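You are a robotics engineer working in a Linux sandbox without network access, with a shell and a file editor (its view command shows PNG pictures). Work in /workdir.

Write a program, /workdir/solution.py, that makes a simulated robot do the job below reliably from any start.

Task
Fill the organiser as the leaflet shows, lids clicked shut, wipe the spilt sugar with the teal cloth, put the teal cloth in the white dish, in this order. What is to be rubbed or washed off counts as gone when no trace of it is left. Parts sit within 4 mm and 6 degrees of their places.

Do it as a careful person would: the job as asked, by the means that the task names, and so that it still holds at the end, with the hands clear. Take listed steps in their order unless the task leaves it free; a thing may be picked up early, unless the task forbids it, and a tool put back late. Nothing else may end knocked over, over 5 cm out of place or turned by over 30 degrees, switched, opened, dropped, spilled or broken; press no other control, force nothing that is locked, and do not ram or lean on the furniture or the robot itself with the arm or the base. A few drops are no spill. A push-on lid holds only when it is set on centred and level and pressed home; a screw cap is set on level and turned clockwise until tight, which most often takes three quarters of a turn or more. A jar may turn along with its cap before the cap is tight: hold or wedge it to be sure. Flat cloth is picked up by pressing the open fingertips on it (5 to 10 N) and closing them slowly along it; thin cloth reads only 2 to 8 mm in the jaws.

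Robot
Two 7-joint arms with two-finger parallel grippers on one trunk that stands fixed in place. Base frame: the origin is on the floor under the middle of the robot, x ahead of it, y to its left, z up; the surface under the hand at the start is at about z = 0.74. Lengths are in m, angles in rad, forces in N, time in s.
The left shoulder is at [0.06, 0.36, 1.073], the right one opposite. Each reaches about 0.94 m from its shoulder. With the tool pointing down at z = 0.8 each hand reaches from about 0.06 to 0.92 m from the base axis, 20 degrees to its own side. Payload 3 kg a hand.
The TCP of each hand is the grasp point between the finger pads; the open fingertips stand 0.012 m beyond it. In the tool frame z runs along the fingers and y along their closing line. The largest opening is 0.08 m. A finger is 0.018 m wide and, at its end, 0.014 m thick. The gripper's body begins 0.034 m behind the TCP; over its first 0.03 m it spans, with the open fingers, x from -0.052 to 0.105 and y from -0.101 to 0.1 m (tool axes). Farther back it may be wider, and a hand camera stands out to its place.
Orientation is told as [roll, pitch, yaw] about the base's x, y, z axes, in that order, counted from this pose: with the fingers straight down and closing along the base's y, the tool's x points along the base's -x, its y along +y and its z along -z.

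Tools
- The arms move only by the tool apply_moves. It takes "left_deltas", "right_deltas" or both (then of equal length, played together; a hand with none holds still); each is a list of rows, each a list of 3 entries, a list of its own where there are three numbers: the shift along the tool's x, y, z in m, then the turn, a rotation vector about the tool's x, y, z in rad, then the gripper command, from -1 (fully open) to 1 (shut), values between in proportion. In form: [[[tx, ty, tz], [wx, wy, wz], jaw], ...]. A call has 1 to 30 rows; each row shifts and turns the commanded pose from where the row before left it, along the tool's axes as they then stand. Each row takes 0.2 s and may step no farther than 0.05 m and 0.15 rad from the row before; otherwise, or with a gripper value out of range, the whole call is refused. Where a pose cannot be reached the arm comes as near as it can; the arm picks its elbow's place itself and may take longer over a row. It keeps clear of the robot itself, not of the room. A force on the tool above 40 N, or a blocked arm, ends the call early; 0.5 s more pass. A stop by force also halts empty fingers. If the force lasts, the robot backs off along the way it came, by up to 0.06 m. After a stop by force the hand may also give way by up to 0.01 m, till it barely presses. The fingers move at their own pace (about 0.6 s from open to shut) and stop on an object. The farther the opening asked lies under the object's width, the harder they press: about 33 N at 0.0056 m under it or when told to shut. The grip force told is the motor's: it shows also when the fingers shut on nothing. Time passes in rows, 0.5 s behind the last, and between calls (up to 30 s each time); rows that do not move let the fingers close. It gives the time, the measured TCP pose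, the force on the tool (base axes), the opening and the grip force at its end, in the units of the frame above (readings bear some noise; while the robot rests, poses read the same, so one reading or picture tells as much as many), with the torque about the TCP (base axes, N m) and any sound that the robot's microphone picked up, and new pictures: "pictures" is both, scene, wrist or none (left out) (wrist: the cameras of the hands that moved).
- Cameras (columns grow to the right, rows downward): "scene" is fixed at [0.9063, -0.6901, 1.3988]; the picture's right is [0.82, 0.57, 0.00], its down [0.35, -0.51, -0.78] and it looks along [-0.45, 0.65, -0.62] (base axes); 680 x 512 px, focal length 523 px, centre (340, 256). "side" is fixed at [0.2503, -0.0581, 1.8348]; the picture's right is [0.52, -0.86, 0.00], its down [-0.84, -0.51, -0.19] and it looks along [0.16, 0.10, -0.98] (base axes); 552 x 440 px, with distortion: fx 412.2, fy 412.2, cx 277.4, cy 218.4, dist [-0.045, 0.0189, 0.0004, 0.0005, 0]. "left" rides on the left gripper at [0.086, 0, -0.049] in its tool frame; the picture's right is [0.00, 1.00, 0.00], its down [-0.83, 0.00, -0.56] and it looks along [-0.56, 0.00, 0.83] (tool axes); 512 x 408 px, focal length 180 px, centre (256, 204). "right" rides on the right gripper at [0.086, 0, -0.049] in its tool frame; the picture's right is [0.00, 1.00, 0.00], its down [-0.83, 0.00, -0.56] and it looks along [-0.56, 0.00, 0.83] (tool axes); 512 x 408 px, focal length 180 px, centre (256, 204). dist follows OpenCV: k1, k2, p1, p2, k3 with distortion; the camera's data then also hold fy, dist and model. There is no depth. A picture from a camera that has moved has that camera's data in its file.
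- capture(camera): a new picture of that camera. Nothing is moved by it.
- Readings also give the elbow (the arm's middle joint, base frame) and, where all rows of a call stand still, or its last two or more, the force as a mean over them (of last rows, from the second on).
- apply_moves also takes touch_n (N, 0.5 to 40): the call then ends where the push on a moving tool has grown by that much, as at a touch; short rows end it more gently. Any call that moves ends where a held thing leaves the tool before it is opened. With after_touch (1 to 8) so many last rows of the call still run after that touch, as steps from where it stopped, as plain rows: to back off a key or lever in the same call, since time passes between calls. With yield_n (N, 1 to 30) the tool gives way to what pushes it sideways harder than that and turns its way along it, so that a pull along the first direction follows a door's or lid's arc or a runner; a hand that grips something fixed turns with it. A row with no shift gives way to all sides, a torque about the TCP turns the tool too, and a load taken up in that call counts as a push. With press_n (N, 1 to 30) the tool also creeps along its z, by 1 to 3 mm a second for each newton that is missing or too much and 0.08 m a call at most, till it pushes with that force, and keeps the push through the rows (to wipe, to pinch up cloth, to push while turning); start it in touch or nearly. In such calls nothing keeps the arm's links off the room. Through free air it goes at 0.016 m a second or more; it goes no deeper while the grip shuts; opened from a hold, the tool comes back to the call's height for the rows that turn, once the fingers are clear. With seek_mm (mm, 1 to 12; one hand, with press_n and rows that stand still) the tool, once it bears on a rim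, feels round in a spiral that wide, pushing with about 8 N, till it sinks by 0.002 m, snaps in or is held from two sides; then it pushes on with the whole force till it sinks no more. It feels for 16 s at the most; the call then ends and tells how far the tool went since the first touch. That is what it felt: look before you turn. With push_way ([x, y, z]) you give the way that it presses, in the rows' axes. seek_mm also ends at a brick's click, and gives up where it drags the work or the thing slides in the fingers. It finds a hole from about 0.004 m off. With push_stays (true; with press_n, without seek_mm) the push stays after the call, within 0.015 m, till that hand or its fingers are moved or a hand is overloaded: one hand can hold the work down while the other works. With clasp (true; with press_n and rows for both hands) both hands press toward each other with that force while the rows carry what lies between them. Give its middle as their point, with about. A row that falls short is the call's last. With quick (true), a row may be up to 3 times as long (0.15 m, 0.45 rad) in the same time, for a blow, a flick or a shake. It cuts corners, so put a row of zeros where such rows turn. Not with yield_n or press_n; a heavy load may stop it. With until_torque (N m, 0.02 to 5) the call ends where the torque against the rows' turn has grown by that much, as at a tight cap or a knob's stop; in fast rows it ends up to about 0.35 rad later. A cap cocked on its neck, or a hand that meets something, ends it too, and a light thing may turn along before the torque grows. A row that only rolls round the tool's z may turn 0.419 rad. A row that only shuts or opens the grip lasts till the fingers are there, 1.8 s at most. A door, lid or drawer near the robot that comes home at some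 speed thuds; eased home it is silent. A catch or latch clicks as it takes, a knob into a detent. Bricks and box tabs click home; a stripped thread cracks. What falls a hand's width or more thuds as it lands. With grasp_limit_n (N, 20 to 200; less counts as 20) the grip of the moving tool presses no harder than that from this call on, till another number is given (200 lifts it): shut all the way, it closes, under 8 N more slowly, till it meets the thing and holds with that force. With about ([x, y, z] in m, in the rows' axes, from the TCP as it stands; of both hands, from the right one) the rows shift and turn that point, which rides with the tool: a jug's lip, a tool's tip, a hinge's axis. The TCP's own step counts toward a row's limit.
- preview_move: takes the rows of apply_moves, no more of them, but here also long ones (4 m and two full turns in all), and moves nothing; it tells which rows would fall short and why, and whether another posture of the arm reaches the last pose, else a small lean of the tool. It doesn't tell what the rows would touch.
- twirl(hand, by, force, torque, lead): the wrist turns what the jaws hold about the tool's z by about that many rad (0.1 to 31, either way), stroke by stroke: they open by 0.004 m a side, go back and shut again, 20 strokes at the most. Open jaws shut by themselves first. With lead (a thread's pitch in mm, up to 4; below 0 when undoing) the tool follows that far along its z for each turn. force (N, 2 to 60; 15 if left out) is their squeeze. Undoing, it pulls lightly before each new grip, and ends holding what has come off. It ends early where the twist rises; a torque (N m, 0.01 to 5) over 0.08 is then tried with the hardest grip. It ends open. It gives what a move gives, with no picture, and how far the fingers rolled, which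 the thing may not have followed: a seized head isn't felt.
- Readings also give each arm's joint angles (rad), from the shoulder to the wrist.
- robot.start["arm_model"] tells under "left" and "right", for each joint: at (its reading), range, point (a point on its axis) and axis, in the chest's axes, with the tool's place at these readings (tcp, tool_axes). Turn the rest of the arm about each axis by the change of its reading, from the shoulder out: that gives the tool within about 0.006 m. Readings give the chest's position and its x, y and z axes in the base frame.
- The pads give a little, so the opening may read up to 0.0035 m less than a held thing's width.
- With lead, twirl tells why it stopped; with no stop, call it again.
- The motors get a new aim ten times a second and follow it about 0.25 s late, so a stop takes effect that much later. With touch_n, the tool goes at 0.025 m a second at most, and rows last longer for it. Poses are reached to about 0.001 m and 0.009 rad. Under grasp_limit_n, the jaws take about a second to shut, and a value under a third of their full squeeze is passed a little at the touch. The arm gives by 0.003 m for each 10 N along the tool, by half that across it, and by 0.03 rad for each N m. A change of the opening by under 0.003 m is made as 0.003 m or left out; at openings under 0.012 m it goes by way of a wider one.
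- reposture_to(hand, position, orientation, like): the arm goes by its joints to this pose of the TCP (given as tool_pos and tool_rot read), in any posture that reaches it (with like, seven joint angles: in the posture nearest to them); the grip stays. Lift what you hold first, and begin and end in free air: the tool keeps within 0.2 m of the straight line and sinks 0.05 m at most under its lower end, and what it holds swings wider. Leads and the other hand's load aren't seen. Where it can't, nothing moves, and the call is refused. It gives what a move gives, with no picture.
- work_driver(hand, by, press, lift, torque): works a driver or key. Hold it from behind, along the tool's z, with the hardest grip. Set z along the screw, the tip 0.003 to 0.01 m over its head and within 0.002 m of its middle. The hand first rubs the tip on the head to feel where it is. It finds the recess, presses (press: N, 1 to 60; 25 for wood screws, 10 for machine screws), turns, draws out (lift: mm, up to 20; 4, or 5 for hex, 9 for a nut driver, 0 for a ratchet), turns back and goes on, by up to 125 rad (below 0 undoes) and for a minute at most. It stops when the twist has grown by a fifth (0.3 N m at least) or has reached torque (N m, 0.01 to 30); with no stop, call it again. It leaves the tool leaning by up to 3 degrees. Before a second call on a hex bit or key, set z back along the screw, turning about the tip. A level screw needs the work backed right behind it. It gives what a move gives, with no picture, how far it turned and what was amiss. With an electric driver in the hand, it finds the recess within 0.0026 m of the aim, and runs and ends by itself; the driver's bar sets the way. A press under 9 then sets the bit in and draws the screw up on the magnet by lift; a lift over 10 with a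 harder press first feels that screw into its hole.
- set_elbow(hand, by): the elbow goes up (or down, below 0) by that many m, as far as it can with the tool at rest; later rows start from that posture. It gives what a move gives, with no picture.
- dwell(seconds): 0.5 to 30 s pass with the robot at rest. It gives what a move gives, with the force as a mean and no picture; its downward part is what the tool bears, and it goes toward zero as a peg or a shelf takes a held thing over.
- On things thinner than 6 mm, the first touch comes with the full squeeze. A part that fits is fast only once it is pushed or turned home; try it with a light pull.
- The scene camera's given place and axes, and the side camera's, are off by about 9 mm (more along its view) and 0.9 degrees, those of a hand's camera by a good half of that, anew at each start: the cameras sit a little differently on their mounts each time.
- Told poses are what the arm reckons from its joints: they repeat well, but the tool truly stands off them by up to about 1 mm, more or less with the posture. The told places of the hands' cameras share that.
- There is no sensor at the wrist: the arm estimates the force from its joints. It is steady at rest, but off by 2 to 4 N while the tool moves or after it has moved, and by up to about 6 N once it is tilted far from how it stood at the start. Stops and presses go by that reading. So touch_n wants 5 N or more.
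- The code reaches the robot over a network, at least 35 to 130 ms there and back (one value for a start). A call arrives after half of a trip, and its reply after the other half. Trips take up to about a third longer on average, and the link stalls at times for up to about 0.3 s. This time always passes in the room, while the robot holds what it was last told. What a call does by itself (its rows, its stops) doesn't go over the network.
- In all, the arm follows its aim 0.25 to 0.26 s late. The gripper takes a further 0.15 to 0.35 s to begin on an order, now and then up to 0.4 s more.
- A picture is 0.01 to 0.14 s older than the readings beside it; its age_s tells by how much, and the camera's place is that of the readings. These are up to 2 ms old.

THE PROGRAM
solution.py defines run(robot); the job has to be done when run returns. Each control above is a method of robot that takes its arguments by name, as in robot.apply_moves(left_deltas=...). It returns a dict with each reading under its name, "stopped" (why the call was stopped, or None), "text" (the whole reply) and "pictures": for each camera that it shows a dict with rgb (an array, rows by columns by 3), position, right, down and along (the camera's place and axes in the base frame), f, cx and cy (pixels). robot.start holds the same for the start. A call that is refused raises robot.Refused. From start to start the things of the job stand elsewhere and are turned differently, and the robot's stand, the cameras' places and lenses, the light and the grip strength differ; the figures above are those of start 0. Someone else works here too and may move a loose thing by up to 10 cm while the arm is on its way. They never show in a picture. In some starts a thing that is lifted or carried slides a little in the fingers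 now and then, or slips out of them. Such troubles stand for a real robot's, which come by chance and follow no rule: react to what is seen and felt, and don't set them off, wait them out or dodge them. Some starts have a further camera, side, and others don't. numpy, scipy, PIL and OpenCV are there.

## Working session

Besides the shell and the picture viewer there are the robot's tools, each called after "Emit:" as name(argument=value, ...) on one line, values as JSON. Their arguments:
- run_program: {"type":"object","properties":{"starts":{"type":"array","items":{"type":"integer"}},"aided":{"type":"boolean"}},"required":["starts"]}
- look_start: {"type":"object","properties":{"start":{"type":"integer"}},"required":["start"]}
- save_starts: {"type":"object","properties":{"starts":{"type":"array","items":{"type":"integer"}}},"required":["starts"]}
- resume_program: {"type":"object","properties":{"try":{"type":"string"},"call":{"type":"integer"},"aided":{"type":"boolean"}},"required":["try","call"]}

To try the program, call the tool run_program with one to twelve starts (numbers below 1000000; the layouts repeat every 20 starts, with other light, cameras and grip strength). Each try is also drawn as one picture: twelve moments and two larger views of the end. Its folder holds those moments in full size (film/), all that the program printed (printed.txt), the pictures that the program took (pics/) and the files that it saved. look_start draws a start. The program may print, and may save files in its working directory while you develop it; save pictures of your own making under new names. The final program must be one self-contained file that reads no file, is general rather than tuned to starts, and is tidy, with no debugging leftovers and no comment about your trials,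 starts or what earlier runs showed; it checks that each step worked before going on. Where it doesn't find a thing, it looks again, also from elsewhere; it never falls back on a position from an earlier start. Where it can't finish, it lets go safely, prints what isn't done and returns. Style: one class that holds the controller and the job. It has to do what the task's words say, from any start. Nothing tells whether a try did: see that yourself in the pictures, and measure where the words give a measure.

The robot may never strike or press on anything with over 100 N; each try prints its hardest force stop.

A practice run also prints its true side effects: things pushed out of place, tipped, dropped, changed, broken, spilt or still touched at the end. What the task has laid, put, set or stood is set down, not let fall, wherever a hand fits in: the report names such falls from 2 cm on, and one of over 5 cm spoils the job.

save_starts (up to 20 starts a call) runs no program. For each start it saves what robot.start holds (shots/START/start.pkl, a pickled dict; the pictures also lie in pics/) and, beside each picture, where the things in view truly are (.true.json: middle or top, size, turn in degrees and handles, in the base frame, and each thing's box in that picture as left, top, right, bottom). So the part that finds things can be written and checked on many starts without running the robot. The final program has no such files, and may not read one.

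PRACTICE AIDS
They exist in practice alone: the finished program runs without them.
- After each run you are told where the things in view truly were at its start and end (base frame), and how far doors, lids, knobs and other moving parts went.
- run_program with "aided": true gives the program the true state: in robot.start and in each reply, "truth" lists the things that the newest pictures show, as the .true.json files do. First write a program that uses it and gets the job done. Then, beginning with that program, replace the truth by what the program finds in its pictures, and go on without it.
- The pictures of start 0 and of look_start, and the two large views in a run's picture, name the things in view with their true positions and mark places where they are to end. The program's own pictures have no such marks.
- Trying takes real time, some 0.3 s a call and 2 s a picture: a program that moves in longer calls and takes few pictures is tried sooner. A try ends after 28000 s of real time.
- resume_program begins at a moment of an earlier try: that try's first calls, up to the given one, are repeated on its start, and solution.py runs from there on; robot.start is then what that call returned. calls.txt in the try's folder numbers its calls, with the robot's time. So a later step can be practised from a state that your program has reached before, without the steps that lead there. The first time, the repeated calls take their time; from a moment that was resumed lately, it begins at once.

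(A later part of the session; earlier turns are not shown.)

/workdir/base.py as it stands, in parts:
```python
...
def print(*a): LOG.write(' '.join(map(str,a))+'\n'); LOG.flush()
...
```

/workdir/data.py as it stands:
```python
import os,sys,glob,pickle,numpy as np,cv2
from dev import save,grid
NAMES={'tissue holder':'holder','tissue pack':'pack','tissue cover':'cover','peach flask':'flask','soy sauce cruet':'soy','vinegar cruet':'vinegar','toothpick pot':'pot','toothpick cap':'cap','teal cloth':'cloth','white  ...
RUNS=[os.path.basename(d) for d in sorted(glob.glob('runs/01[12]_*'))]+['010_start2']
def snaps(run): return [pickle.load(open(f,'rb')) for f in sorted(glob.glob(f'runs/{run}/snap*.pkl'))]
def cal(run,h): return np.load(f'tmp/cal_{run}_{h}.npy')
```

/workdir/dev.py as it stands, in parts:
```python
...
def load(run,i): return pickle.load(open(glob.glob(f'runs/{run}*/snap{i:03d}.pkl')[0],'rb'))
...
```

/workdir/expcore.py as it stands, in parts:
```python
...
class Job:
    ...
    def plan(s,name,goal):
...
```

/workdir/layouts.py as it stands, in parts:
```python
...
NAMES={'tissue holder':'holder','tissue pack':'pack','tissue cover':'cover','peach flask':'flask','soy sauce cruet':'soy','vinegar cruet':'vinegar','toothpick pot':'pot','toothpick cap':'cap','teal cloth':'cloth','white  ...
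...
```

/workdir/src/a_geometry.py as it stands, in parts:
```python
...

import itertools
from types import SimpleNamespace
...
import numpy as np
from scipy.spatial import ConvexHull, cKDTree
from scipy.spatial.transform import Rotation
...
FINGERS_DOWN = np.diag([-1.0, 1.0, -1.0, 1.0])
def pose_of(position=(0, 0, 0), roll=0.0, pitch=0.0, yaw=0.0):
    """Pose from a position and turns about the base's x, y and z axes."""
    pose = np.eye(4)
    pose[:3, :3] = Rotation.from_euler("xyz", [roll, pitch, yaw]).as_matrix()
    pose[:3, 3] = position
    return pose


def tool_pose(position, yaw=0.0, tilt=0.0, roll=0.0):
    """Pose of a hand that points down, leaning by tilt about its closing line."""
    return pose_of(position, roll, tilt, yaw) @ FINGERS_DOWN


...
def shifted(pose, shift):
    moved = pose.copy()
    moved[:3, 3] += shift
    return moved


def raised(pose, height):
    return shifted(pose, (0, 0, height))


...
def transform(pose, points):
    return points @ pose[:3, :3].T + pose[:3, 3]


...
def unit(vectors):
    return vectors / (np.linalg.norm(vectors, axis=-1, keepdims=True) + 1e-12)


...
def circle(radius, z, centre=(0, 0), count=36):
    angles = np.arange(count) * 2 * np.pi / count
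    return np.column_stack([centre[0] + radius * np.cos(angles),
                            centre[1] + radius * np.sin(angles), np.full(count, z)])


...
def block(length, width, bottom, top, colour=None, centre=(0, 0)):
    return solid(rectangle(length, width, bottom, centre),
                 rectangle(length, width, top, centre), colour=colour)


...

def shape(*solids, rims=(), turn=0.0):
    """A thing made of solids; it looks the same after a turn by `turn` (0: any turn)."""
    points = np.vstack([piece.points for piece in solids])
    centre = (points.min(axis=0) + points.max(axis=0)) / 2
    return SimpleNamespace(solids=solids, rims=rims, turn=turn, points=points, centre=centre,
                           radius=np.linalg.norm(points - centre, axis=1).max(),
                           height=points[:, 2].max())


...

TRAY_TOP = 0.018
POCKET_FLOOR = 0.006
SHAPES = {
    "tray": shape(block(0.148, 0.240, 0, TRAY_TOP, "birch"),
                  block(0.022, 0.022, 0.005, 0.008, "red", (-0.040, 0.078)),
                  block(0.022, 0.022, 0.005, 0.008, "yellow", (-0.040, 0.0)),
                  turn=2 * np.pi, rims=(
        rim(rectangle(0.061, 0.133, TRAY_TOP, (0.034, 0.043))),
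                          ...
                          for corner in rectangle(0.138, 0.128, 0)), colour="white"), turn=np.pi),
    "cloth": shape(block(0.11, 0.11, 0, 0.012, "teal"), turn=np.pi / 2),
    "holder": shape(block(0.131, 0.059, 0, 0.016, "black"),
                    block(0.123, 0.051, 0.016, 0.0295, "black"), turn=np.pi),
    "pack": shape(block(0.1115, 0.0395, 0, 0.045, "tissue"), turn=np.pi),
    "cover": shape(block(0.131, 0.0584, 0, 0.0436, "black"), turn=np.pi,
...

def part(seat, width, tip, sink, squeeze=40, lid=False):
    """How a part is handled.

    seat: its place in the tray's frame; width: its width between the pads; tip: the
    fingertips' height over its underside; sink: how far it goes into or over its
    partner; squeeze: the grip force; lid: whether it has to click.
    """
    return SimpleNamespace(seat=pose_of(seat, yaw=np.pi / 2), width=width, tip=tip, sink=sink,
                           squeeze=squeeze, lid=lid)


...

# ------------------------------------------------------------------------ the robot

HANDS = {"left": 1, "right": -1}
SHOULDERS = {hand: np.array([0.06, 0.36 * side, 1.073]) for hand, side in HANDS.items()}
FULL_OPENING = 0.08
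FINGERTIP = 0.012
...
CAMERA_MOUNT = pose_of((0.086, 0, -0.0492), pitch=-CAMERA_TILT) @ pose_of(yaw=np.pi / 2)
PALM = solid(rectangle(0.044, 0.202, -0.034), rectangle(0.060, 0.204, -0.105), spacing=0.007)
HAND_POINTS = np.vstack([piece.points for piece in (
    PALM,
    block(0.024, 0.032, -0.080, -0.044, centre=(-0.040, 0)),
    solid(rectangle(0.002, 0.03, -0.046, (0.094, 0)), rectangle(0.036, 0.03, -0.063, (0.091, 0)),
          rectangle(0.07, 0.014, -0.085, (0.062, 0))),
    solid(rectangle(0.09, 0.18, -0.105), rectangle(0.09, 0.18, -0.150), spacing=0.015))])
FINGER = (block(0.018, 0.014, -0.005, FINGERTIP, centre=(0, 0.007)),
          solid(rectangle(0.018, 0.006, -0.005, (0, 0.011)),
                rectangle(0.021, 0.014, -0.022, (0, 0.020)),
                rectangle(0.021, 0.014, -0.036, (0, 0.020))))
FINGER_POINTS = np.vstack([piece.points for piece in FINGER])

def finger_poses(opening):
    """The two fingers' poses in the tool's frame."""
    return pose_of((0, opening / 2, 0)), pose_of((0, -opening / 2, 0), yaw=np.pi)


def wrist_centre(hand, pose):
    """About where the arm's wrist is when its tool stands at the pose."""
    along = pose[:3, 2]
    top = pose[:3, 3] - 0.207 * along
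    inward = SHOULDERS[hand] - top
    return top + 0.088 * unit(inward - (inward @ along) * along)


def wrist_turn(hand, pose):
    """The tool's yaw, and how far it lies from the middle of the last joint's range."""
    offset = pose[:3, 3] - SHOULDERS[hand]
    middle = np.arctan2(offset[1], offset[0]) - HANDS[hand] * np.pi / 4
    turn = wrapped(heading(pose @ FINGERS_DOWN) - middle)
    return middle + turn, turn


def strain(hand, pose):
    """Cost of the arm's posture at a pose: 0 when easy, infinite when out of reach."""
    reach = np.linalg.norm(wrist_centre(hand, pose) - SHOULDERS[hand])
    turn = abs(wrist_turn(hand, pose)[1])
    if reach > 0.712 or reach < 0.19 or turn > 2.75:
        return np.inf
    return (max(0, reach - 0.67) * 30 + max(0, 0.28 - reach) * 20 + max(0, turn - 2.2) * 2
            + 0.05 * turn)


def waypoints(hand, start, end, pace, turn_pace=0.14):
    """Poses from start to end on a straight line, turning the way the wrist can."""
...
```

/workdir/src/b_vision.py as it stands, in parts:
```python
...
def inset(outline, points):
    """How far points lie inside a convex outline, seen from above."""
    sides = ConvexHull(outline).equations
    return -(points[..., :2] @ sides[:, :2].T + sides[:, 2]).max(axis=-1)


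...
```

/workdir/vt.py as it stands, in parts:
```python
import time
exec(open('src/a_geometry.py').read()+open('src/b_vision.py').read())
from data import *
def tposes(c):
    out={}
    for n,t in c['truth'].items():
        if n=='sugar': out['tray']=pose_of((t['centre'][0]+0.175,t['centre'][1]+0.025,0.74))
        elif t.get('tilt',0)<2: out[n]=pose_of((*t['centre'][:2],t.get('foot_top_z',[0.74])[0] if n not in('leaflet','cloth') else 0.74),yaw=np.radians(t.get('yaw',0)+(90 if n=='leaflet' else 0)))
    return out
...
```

```bash
cd /workdir && python - <<'E'
from data import *
np.set_printoptions(suppress=True,precision=2,linewidth=200)
for r in ('012_start25','012_start23'):
    for c in snaps(r):
        h=c['cam']; s=c['state']
        if h=='left' and not any(k in c['tag'] for k in ('low','lifted','placed')): print(r[-2:],'%-14s'%c['tag'],np.array(s[h+'_tool_pos']),np.array(s[h+'_tool_rot'])[1:],np.array(s[h+'_joint angles']),np.array(s[h+'_elbow']))
E
grep -B3 -A3 "out of reach" runs/012_start23/log.txt | cut -c1-130
```

```text
25 survey         [0.47 0.3  1.06] [ 0.55 -0.  ] [ 0.08 -0.05  0.03  2.11  0.06  1.63  0.1 ] [0.13 0.35 1.39]
25 survey         [0.66 0.28 1.07] [ 0.45 -0.  ] [0.09 0.48 0.03 1.36 0.04 1.75 0.12] [0.28 0.34 1.31]
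25 survey         [ 0.53 -0.    1.07] [0.44 0.01] [0.39 0.38 0.22 1.54 0.17 1.59 0.59] [0.23 0.27 1.34]
25 calib          [0.74 0.08 0.95] [ 0.1  -1.97] [ 0.16  0.75  0.35  1.31 -0.37  1.13 -1.39] [0.33 0.29 1.25]
25 calib          [0.66 0.04 0.91] [ 0.51 -1.17] [ 0.48  0.89  0.15  1.1  -0.38  1.61 -0.49] [0.32 0.21 1.21]
25 calib          [0.67 0.05 0.91] [ 0.   -0.47] [ 0.34  0.59  0.15  1.67 -0.1   0.89  0.06] [0.28 0.27 1.29]
25 calib          [0.67 0.07 0.95] [0.5  0.23] [0.29 0.83 0.12 1.1  0.2  1.63 0.59] [0.33 0.27 1.23]
25 calib          [ 0.69 -0.02  0.93] [0.1  1.03] [ 0.56  0.74 -0.06  1.34  0.16  1.06  1.47] [0.29 0.22 1.25]
25 holder high    [0.83 0.36 0.89] [ 0.14 -2.92] [ 0.33  0.87 -0.45  1.34  0.4   0.87 -3.11] [0.35 0.3  1.22]
25 holder hover   [0.75 0.07 0.79] [ 0.15 -1.56] [ 0.82  1.19 -0.66  1.1   0.54  1.1  -1.34] [0.31 0.16 1.13]
25 pack high      [0.63 0.19 0.9 ] [ 0.15 -1.83] [ 1.12  0.53 -0.84  2.03  0.34  0.79 -1.72] [0.2  0.2  1.32]
25 pack hover     [0.75 0.07 0.82] [ 0.15 -1.57] [ 0.81  1.11 -0.63  1.13  0.48  1.12 -1.33] [0.31 0.17 1.15]
25 cover high     [0.46 0.12 0.9 ] [ 0.15 -1.57] [ 1.68  0.23 -1.09  2.43  0.12  0.69 -1.07] [0.12 0.24 1.37]
25 cover hover    [0.75 0.07 0.84] [ 0.15 -1.57] [ 0.81  1.09 -0.64  1.14  0.47  1.13 -1.33] [0.31 0.17 1.16]
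25 flask high     [0.77 0.21 0.97] [-0.3  -0.87] [ 0.72  0.66 -0.68  1.6   0.78  0.9  -1.15] [0.28 0.24 1.28]
25 flask hover    [ 0.75 -0.05  0.87] [-0.3  -0.87] [ 0.88  1.02 -0.54  1.21  0.76  0.81 -0.72] [0.29 0.15 1.18]
25 soy high       [ 0.48 -0.01  0.94] [ 0.   -0.68] [ 1.55  0.33 -0.86  2.15  0.34  0.81 -0.19] [0.12 0.21 1.36]
25 soy hover      [0.68 0.1  0.84] [ 0.  -0.7] [ 0.96  0.8  -0.66  1.7   0.61  0.87 -0.67] [0.26 0.17 1.25]
25 vinegar high   [ 0.53 -0.11  0.94] [ 0.01 -0.67] [ 1.4   0.61 -0.71  1.72  0.47  1.   -0.15] [0.15 0.14 1.3 ]
25 vinegar hover  [0.68 0.02 0.84] [-0.  -0.7] [ 0.98  0.87 -0.62  1.52  0.58  0.93 -0.51] [0.26 0.15 1.22]
25 cap high       [ 0.45 -0.17  0.88] [ 0.3  -2.48] [ 1.46  0.66 -0.53  1.76  0.02  0.83 -1.47] [0.13 0.12 1.28]
25 cap hover      [ 0.68 -0.05  0.83] [ 0.3  -2.44] [ 0.99  0.95 -0.47  1.4   0.11  0.8  -1.81] [0.26 0.13 1.2 ]
25 end            [0.63 0.03 0.96] [0.45 0.01] [ 0.92  0.85 -0.71  1.23  0.64  1.69  0.22] [0.27 0.17 1.24]
25 cloth high     [0.53 0.34 0.89] [ 0.01 -0.01] [ 1.96 -0.23 -1.96  2.48 -0.38  0.61  0.3 ] [0.17 0.42 1.37]
25 sugar before   [ 0.55 -0.    0.92] [0.01 0.01] [ 2.78 -0.71 -2.03  1.95 -0.76  0.99  1.12] [0.3  0.37 1.29]
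25 sugar after    [ 0.54 -0.08  0.92] [ 0. -0.] [ 2.85 -1.39 -1.59  1.71 -1.39  1.52  1.41] [0.38 0.37 1.13]
25 cloth down     [0.54 0.   0.9 ] [-0. -0.] [ 2.61 -1.34 -1.63  1.91 -1.37  1.44  1.36] [0.37 0.45 1.14]
23 survey         [0.47 0.3  1.06] [0.55 0.  ] [ 0.33 -0.05 -0.21  2.11  0.05  1.63  0.11] [0.13 0.36 1.39]
23 survey         [0.66 0.28 1.07] [0.45 0.  ] [ 0.26  0.49 -0.2   1.35  0.12  1.76  0.06] [0.28 0.32 1.31]
23 survey         [0.53 0.   1.07] [0.45 0.  ] [0.57 0.37 0.01 1.54 0.24 1.62 0.54] [0.22 0.26 1.34]
23 calib          [ 0.56 -0.03  0.95] [ 0.1  -2.26] [ 0.5   0.4   0.2   1.88 -0.22  0.88 -1.44] [0.22 0.25 1.33]
23 calib          [ 0.52 -0.1   0.91] [ 0.51 -1.45] [ 0.85  0.77  0.03  1.3  -0.29  1.51 -0.5 ] [0.24 0.15 1.24]
23 calib          [ 0.48 -0.03  0.91] [-0.   -0.76] [ 0.74  0.3   0.02  2.13  0.    0.71 -0.01] [0.19 0.24 1.35]
23 calib          [ 0.54 -0.08  0.95] [ 0.5  -0.06] [ 0.66  0.7  -0.01  1.31  0.27  1.56  0.53] [0.27 0.2  1.26]
23 calib          [ 0.48 -0.11  0.93] [0.1  0.74] [ 0.98  0.42 -0.17  1.88  0.23  0.86  1.41] [0.18 0.2  1.33]
23 pack high      [0.4  0.05 0.9 ] [-0.   -1.14] [ 1.35  0.03 -0.61  2.54  0.04  0.58 -0.41] [0.12 0.29 1.39]
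23 pack hover     [ 0.55 -0.03  0.82] [-0.   -1.57] [ 1.05  0.64 -0.39  1.89  0.37  0.68 -1.14] [0.21 0.16 1.28]
23 cover high     [0.58 0.21 0.9 ] [-0.   -2.88] [ 0.67  0.26 -0.39  2.25  0.16  0.66 -2.71] [0.2  0.29 1.36]
23 cover hover    [ 0.55 -0.03  0.83] [ 0.   -1.57] [ 1.12  0.64 -0.47  1.89  0.42  0.71 -1.17] [0.2  0.15 1.28]
23 vinegar high   [ 0.43 -0.27  0.94] [ 0.   -1.62] [ 1.19  0.73 -0.22  1.34  0.16  1.09 -0.67] [0.18 0.11 1.26]
23 vinegar hover  [ 0.48 -0.08  0.84] [-0.   -1.57] [ 1.05  0.52 -0.25  2.01  0.21  0.63 -0.9 ] [0.19 0.17 1.31]
23 pot high       [ 0.3  -0.35  0.9 ] [ 0.45 -3.02] [ 1.24  0.81  0.13  1.33 -0.64  1.04 -1.35] [0.14 0.09 1.23]
23 pot hover      [ 0.48 -0.15  0.8 ] [ 0.45 -2.27] [ 0.98  0.78 -0.    1.61 -0.54  0.95 -0.93] [0.22 0.13 1.24]
23 cap high       [ 0.32 -0.25  0.88] [ 0.3  -2.41] [ 1.09  0.66  0.18  1.62 -0.45  1.04 -0.91] [0.17 0.13 1.27]
23 cap hover      [ 0.48 -0.15  0.83] [ 0.3  -2.44] [ 0.88  0.69  0.07  1.72 -0.48  0.82 -1.16] [0.22 0.15 1.27]
23 end            [ 0.43 -0.08  0.96] [0.45 0.01] [ 0.86  0.37 -0.1   1.83  0.36  1.29  0.61] [0.19 0.22 1.34]
23 cloth high     [0.33 0.24 0.89] [-0.   -0.01] [ 0.88 -0.49 -0.63  3.03 -0.53  0.58  0.77] [0.04 0.46 1.38]
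23 sugar before   [ 0.34 -0.1   0.92] [ 0. -0.] [ 2.35  1.15 -1.52  2.14  1.23  1.31  0.26] [-0.09  0.1   1.2 ]
23 sugar after    [ 0.36 -0.    0.92] [-0.  0.] [ 2.42  0.92 -1.56  2.4   1.1   1.1   0.14] [-0.07  0.13  1.26]
23 cloth down     [ 0.35 -0.1   0.9 ] [ 0. -0.] [ 2.31  0.95 -1.39  2.16  1.11  1.11  0.31] [-0.06  0.11  1.24]
snap 61 left end
   l 294.9 [0.3275, 0.2415, 0.8944] [0.002, -0.003, -0.005] F [1.9, 1.1, 0.5] w 0.08 0.1   
snap 62 left cloth high
   l 296.8 [0.3286, 0.2405, 0.8116] [0.0, 0.0, -0.004] F [0.0, -0.7, -1.1] w 0.08 0.0  ['left hand out of reach, approached as far
   l 303.2 [0.3288, 0.2405, 0.7593] [-0.003, 0.0, 0.003] F [-0.6, -0.2, 2.7] w 0.08 0.2 touch  
   l 307.9 [0.3296, 0.2409, 0.7587] [-0.005, -0.002, 0.01] F [-0.5, 0.8, 7.1] w 0.0113 32.6   ('cloth', array([-0.0006, -0.0009, -
   l 311.4 [0.3287, 0.2405, 0.8562] [-0.003, 0.0, 0.009] F [-0.2, 0.0, -1.0] w 0.0111 32.6   ('cloth', array([-0.0007, -0.0005, -0
```

```bash
cd /workdir
python - <<'E'
s=open('src/a_geometry.py').read()
a=s.index('def part('); b=s.index('# ------------------------------------------------------------------------ the robot')
s=s[:a]+'''LEAN_STEP = np.pi / 20
FROM_ABOVE = LEAN_STEP * np.arange(-6, 7)
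FROM_BELOW = LEAN_STEP * np.array([-16, -15, -14, 14, 15, 16])


def grip(depth, width, x=0.0, y=0.0, yaw=0.0, leans=FROM_ABOVE, cost=0.0):
    """Where a part may be taken, with the fingertips reaching to the height `depth` on it."""
    return SimpleNamespace(depth=depth, width=width, x=x, y=y, yaw=yaw, leans=leans, cost=cost)


def box_grips(end, depth, width, depth_from_below, width_from_below):
    """A box is taken across its middle, or else near an end, also when it lies overturned."""
    return [grip(depth, width),
            *(grip(depth, width, x, cost=1.5) for x in (-end, end)),
            *(grip(depth_from_below, width_from_below, x, leans=FROM_BELOW) for x in (-end, end))]


def part(seat, grips, sink=TRAY_TOP - POCKET_FLOOR, base="tray", squeeze=40, lid=False):
    """A part's seat in the tray's frame, its grips, and how far it sinks into or over its base."""
    return SimpleNamespace(seat=pose_of(seat, yaw=np.pi / 2), grips=grips, sink=sink, base=base,
                           squeeze=squeeze, lid=lid)


WALL_GRIPS = [grip(0.0195, 0.003, x, y, yaw, FROM_ABOVE[3:-3], cost=2.5) for x, y, yaw in (
    (0, 0.024, 0), (0, -0.024, 0), (0.060, 0, np.pi / 2), (-0.060, 0, np.pi / 2))]
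PARTS = {  # in the leaflet's order
    "holder": part((0.034, 0.043, POCKET_FLOOR),
                   box_grips(0.048, 0.0195, 0.051, 0.020, 0.059) + WALL_GRIPS),
    "pack": part((0.034, 0.043, POCKET_FLOOR + 0.003), box_grips(0.040, 0.031, 0.041, 0.022, 0.041),
                 sink=0.027, base="holder", squeeze=20),
    "cover": part((0.034, 0.043, POCKET_FLOOR + 0.016), box_grips(0.048, 0.018, 0.059, 0.026, 0.059),
                  sink=0.033, base="holder", lid=True),
    "flask": part((0.034, -0.078, POCKET_FLOOR), [grip(0.093, 0.056)]),
    "soy": part((-0.040, 0.078, POCKET_FLOOR), [grip(0.067, 0.029)]),
    "vinegar": part((-0.040, 0.0, POCKET_FLOOR), [grip(0.067, 0.029)]),
    "pot": part((-0.040, -0.078, POCKET_FLOOR), [grip(0.029, 0.034)]),
    "cap": part((-0.040, -0.078, POCKET_FLOOR + 0.0445),
                [grip(0.0058, 0.035), grip(0.018, 0.035, leans=FROM_BELOW)],
                sink=0.017, base="pot", lid=True),
}

'''+s[b:]
s=s.replace('''    points = np.vstack([piece.points for piece in solids])
    centre =''','''    points = cloud(*solids)
    centre =''')
s=s.replace('''def shape(*solids''','''def cloud(*solids):
    """Points on the faces and edges of some solids."""
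    sharp = [piece.edges[(piece.edges[:, 2] * piece.edges[:, 3]).sum(axis=1) < 0.9, 0]
             for piece in solids]
    return np.vstack([piece.points for piece in solids] + sharp)


def shape(*solids''')
s=s.replace('''HAND_POINTS = np.vstack([piece.points for piece in (
    PALM,''','''HAND_POINTS = cloud(
    PALM,''').replace('''spacing=0.015))])''','''spacing=0.015))''')
s=s.replace("FINGER_POINTS = np.vstack([piece.points for piece in FINGER])","FINGER_POINTS = cloud(*FINGER)")
s=s.replace('''    "cloth": shape(block(0.11, 0.11, 0, 0.012, "teal"), turn=np.pi / 2),''','''    "cloth": shape(block(0.11, 0.11, 0, 0.014, "teal"), turn=np.pi / 2),''')
s=s.replace('''    "pack": shape(block(0.1115, 0.0395, 0, 0.045, "tissue"), turn=np.pi),''','''    "pack": shape(block(0.1115, 0.0405, 0, 0.045, "tissue"), turn=np.pi),
    "squeezed pack": shape(block(0.1115, 0.0375, 0, 0.045, "tissue"), turn=np.pi),''')
s=s.replace('''TRAY_TOP = 0.018''','''TABLE = 0.74
TRAY_TOP = 0.018''')
s=s.replace('''    if reach > 0.712 or reach < 0.19 or turn > 2.75:
        return np.inf
    return (max(0, reach - 0.67) * 30 + max(0, 0.28 - reach) * 20 + max(0, turn - 2.2) * 2''','''    if reach > 0.712 or reach < 0.22 or turn > 2.75:
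        return np.inf
    return (max(0, reach - 0.67) * 30 + max(0, 0.29 - reach) * 20 + max(0, turn - 2.2) * 2''')
s=s.replace('''def wrist_centre(''','''def tip_depth(lean):
    """How far the fingertips of a leaning hand stand out beyond its TCP, downward."""
    return FINGERTIP * np.cos(lean) + 0.009 * abs(np.sin(lean)) * np.sign(np.cos(lean))


def hand_points(opening):
    """Points on the hand and its fingers, in the tool's frame."""
    return np.vstack([HAND_POINTS, *(transform(finger, FINGER_POINTS)
                                     for finger in finger_poses(opening))])


def wrist_centre(''')
s=s.replace('''def wrist_turn(''','''def forearm_points(hand, pose):
    """Points on the wrist and the lower forearm, which rises toward a high elbow."""
    wrist = wrist_centre(hand, pose)
    centres = wrist + np.outer((0, 0.07, 0.14), unit(SHOULDERS[hand] + (0, 0, 0.3) - wrist))
    return (centres[:, None] + WRIST_POINTS).reshape(-1, 3)


def wrist_turn(''')
s=s.replace('''FINGER_POINTS = cloud(*FINGER)
''','''FINGER_POINTS = cloud(*FINGER)
WRIST_POINTS = np.vstack([circle(0.07 * np.cos(angle), -0.07 * np.sin(angle), count=12)
                          for angle in (0, 0.5, 1, 1.4)])
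''')
open('src/a_geometry.py','w').write(s)
E
cat > src/c_planning.py <<'E'


# ------------------------------------------------------------------------- planning

CELL = 0.002
GAP_COSTS = {0.004: 4.0, 0.006: 2.0, 0.010: 0.8, 0.016: 0.25, 0.024: 0.0}
ABOVE_PARTS = TABLE + 0.125


def cells_of(points):
    """Row and column of the terrain's cells under some points."""
    cells = ((points[..., :2] + (0, 1)) / CELL).astype(int)
    return np.clip(cells[..., 0], 0, 699), np.clip(cells[..., 1], 0, 999)


def terrain_of(scene, *without):
    """Maps of the scene's heights, with the things widened by each of the gaps in turn."""
    heights = np.full((700, 1000), TABLE, np.float32)
    for name in scene.keys() - without:
        points = transform(scene[name], SHAPES[name].points)
        np.maximum.at(heights, cells_of(points), points[:, 2])
    discs = [cv2.getStructuringElement(cv2.MORPH_ELLIPSE, (2 * round(gap / CELL) + 1,) * 2)
             for gap in GAP_COSTS]
    return np.dstack([cv2.dilate(heights, disc) for disc in discs])


def headroom(terrain, hand, pose, body):
    """How far a body that rides on the tool stays over the terrain, for each of the gaps."""
    points = np.vstack([transform(pose, body), forearm_points(hand, pose)])
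    return (points[:, 2:] - terrain[cells_of(points)]).min(axis=0)


def pose_cost(terrain, hand, pose, body):
    """Cost of coming straight down to a pose: infinite if it is out of reach or blocked."""
    cost = max(strain(hand, raised(pose, height)) for height in (0, 0.1))
    if cost == np.inf:
        return cost
    clear = headroom(terrain, hand, pose, body) > 0.0025
    lean = np.arccos(np.clip(-pose[2, 2], -1, 1))
    return cost + 0.75 * lean + min(itertools.compress(GAP_COSTS.values(), clear), default=np.inf)


def route(terrain, table, hand, start, end, body, floor):
    """The poses of a low way from start to end that clears the terrain and a floor."""
    line = [start, *waypoints(hand, start, end, 0.025)]
    sideways = unit(np.cross((0, 0, 1), end[:3, 3] - start[:3, 3]))
    terrain, ways = np.maximum(terrain[..., -1:], floor), []
    for bend in (0, -0.06, 0.06, -0.12, 0.12):
        way = [shifted(pose, sideways * bend * np.sin(angle))
               for pose, angle in zip(line, np.linspace(0, np.pi, len(line)))]
        heights = maximum_filter1d([
            pose[2, 3] + max(0, 0.018 - headroom(terrain, hand, pose, body)[0]) for pose in way], 3)
        heights = np.minimum(np.maximum.accumulate(heights),
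                             np.maximum.accumulate(heights[::-1])[::-1])
        way = [raised(pose, height - pose[2, 3]) for pose, height in zip(way, heights)]
        overhang = 0 if table is None else max(0, *(0.06 - inset(table, pose[:3, 3]) for pose in way))
        ways.append((heights.mean() + 0.15 * abs(bend) + 2 * overhang
                     + 0.03 * max(min(10, strain(hand, pose)) for pose in way), way))
    return [*min(ways, key=lambda entry: entry[0])[1], end]


def viewpoints(terrain, hand, point, angles):
    """Poses from which the hand's camera looks at a point; angles: turn, lean and distance."""
    outward = (point - SHOULDERS[hand]) * (1, 1, 0)
    easiest = unit(outward) * 0.5 - outward
    terrain, poses = np.maximum(terrain, ABOVE_PARTS), []
    for turn, lean, distance in angles:
        tool = tool_pose((0, 0, 0), np.arctan2(outward[1], outward[0]) + turn, lean)
        camera = tool @ CAMERA_MOUNT
        tool = shifted(tool, point - distance * camera[:3, 2] - camera[:3, 3])
        choices = (shifted(tool, share * easiest + (0, 0, rise))
                   for share in (0, 0.25, 0.5, 0.75, 1) for rise in (0, 0.04, 0.08))
        poses += itertools.islice((
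            pose for pose in choices if strain(hand, pose) < 1
            and headroom(terrain, hand, pose, hand_points(FULL_OPENING))[-1] > 0.02), 1)
    return poses


def spins(name, step=np.pi / 18):
    """The turns about its upright axis that leave a thing looking the same."""
    return [pose_of(yaw=yaw) for yaw in np.arange(0, 2 * np.pi - 0.01, SHAPES[name].turn or step)]


def rests(name, step, turns=((0, 0),)):
    """The ways a thing can rest on a floor at height 0, given as rolls and pitches."""
    poses = []
    for roll, pitch in turns:
        period = (SHAPES[name].turn or step) if np.sin(roll + pitch) ** 2 < 0.5 else 2 * np.pi
        for yaw in np.arange(0, period - 0.01, step):
            pose = pose_of(roll=roll, pitch=pitch, yaw=yaw)
            middle = transform(pose, SHAPES[name].centre)
            lowest = transform(pose, SHAPES[name].points)[:, 2].min()
            poses.append(shifted(pose, (-middle[0], -middle[1], -lowest)))
    return poses


@functools.cache
def holds(name):
    """The tool's poses in a part's frame at which the hand can hold it."""
    surface, found = cKDTree(SHAPES[name].points), []
    for way in PARTS[name].grips:
        for lean in way.leans:
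            pose = tool_pose((way.x, way.y, way.depth + tip_depth(lean)), way.yaw, lean)
            if surface.query(transform(pose, HAND_POINTS))[0].min() > 0.004:
                margin = 0.024 if way.width > 0.01 else 0.016
                found.append(SimpleNamespace(
                    pose=pose, width=way.width, cost=way.cost,
                    wide=min(FULL_OPENING, way.width + margin), narrow=way.width + 0.012))
    return found


def grasps(terrain, name, pose, wide):
    """For each hand and hold, the best few tool poses on a part at this pose, with their costs."""
    found = {}
    for index, hold in enumerate(holds(name)):
        body = hand_points(hold.wide if wide else hold.narrow)
        for spin in spins(name):
            tool = pose @ spin @ hold.pose
            if abs(tool[2, 1]) > 0.12 + 0.2 * (SHAPES[name].turn > 0) or tool[2, 2] > -0.57:
                continue
            for hand in HANDS:
                if (cost := pose_cost(terrain, hand, tool, body)) < np.inf:
                    found.setdefault((hand, index), []).append((cost, tool))
    return {key: sorted(tools, key=lambda entry: entry[0])[:5] for key, tools in found.items()}


def transfers(name, picks, places, extra_cost=0.0, seat=False):
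    """Plans that take a part from one of the picks to one of the places in the same hold."""
    plans = []
    for hand, index in sorted(picks.keys() & places.keys()):
        hold = holds(name)[index]
        for (pick_cost, pick), (place_cost, place) in itertools.product(picks[hand, index],
                                                                        places[hand, index]):
            turn = abs(wrist_turn(hand, pick)[0] - wrist_turn(hand, place)[0])
            plans.append(SimpleNamespace(
                name=name, hand=hand, hold=hold, pick=pick, place=place, seat=seat,
                key=(name, hand, index),
                cost=pick_cost + place_cost + hold.cost + 0.1 * turn + extra_cost))
    return plans


def free_spots(terrain, table, start, end, radius, count):
    """Some bare places on the table, as near as may be to the way from start to end."""
    grid = np.mgrid[0.2:1:0.02, -0.7:0.7:0.02, TABLE:1].reshape(3, -1).T
    disc = np.vstack([circle(radius * share, 0, count=16) for share in (0, 0.33, 0.67, 1)])
    bare = terrain[cells_of(grid[:, None] + disc)][..., -1].max(axis=1) < TABLE + 0.001
    grid, spots = grid[bare & (inset(table, grid) > radius + 0.04)], []
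    detours = 1.2 * np.linalg.norm(grid - start, axis=1) + np.linalg.norm(grid - end, axis=1)
    for spot in grid[detours.argsort()]:
        if len(spots) < count and all(np.linalg.norm(spot - other) > 0.07 for other in spots):
            spots.append(spot)
    return spots


def seat_of(scene, name):
    return scene["tray"] @ PARTS[name].seat


def seat_terrain(scene, name):
    """The terrain round a part's seat, without the parts that are stacked there."""
    seat = PARTS[name].seat[:2, 3]
    stack = itertools.takewhile(name.__ne__, PARTS)
    return terrain_of(scene, name, *(other for other in stack if (PARTS[other].seat[:2, 3] == seat).all()))


def seat_plans(scene, name):
    """Plans that take a part straight to its seat."""
    picks = grasps(terrain_of(scene, name), name, scene[name], wide=True)
    places = grasps(seat_terrain(scene, name), name, seat_of(scene, name), wide=False)
    return transfers(name, picks, places, seat=True)


def relay_plans(scene, table, name):
    """Plans that set a part down where it can be taken anew: by the other hand, or righted."""
    terrain, seat = terrain_of(scene, name), seat_of(scene, name)
    picks = grasps(terrain, name, scene[name], wide=True)
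    seats = grasps(seat_terrain(scene, name), name, seat, wide=False)
    middle = transform(scene[name], SHAPES[name].centre)
    overturned = scene[name][2, 2] < -0.7
    goals = rests(name, np.pi / 6, ((0, np.pi / 2), (0, -np.pi / 2)) if overturned else ((0, 0),))
    plans = []
    for spot in free_spots(terrain, table, middle, seat[:3, 3], SHAPES[name].radius, 10):
        for goal in goals:
            places = grasps(terrain, name, shifted(goal, spot), wide=True)
            onward = min((plan.cost for plan in transfers(name, places, seats)), default=20)
            if onward < 20 or scene[name][2, 2] < 0.9:
                plans += transfers(name, picks, places, onward + 3 * np.linalg.norm(spot - middle))
    return plans
E
sed -i 's/^import itertools/import functools\nimport itertools/; s/^from scipy.spatial import ConvexHull, cKDTree/from scipy.ndimage import maximum_filter1d\nfrom scipy.spatial import ConvexHull, cKDTree/' src/a_geometry.py
sed -i "s#open('src/b_vision.py').read())#open('src/b_vision.py').read()+open('src/c_planning.py').read())#" vt.py
cat layouts.py
cat > tp1.py <<'E'
from vt import *
import json
def layout(k):
    tr={}
    for f in sorted(glob.glob(f'shots/{k}/pics/*.true.json')):
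        d=json.load(open(f)); d=d if isinstance(d,list) else d.get('things',d)
        for t in d:
            if t['name'] in NAMES and 'centre' in t: tr[NAMES[t['name']]]=t
    sc=tposes({'truth':tr}); x,y=sc['tray'][:2,3]
    x0=x-0.3; table=np.array([(x0,y-0.6),(x0,y+0.6),(x0+0.7,y+0.6),(x0+0.7,y-0.6)])
    return sc,table
def show(p):
    f=lambda T:'%.2f/%.0f'%(wrist_turn(p.hand,T)[0],np.degrees(Rotation.from_matrix((T@FINGERS_DOWN)[:3,:3]).as_euler('xyz')[1]))
    return '%s %s c%.1f g%.1f %s>%s'%(p.name,p.hand[0],p.cost,p.hold.cost,f(p.pick),f(p.place))
if __name__=='__main__':
  for k in map(int,sys.argv[1:]):
    sc,table=layout(k); t0=time.time(); out=[]
    for n in PARTS:
        pl=seat_plans(sc,n)
        if not pl:
            pl=relay_plans(sc,table,n)
            if pl: p=min(pl,key=lambda p:p.cost); out.append('RELAY '+show(p)+str(p.place[:2,3]))
            else: out.append('NOPLAN '+n)
        else:
            p=min(pl,key=lambda p:p.cost)
            if p.cost>2: out.append(show(p))
        sc[n]=seat_of(sc,n)
    print(k,len(sc),'%.0fs'%(time.time()-t0),' | '.join(out),flush=True)
E
export OMP_NUM_THREADS=1 OPENBLAS_NUM_THREADS=1; (python tp1.py $(seq 0 9) > tmp/f1.txt 2>&1 &  python tp1.py $(seq 10 19) > tmp/f2.txt 2>&1; wait); cat tmp/f1.txt tmp/f2.txt
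```

```text
import json,numpy as np,glob
NAMES={'tissue holder':'holder','tissue pack':'pack','tissue cover':'cover','peach flask':'flask','soy sauce cruet':'soy','vinegar cruet':'vinegar','toothpick pot':'pot','toothpick cap':'cap','teal cloth':'cloth','white dish':'dish','leaflet':'leaflet','spilt sugar':'sugar'}
def truth(i):
    out={}
    for f in glob.glob(f'shots/{i}/pics/*.true.json'):
        d=json.load(open(f))
        for t in (d if isinstance(d,list) else d['things']):
            if t['name'] in NAMES and 'centre' in t: out[NAMES[t['name']]]=t
    return out
if __name__=='__main__':
    for i in range(20):
        T=truth(i)
        print(i,' '.join('%s(%.2f,%.2f)'%(n,*T[n]['centre'][:2]) if n in T else n+'?' for n in ['sugar','holder','pack','cover','flask','soy','vinegar','pot','cap','dish','leaflet']))
0 12 5s 
1 11 4s 
2 12 4s 
3 12 4s 
4 11 4s 
5 11 4s 
6 10 3s 
7 11 4s 
8 12 6s 
9 12 4s 
10 12 5s holder l c2.7 g2.5 0.91/0>-0.00/0 | pack r c4.0 g1.5 -0.42/9>1.57/9 | cover r c3.8 g1.5 1.82/9>1.57/9
11 11 4s 
12 12 4s 
13 11 4s 
14 12 4s 
15 11 4s 
16 11 4s 
17 12 4s holder l c2.4 g0.0 -2.48/-9>-1.57/-9 | pack l c2.8 g1.5 -3.16/0>-1.57/0
18 12 4s 
19 12 4s holder l c2.0 g1.5 -1.38/9>-1.57/9 | pack r c2.4 g1.5 2.83/27>1.57/27
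```

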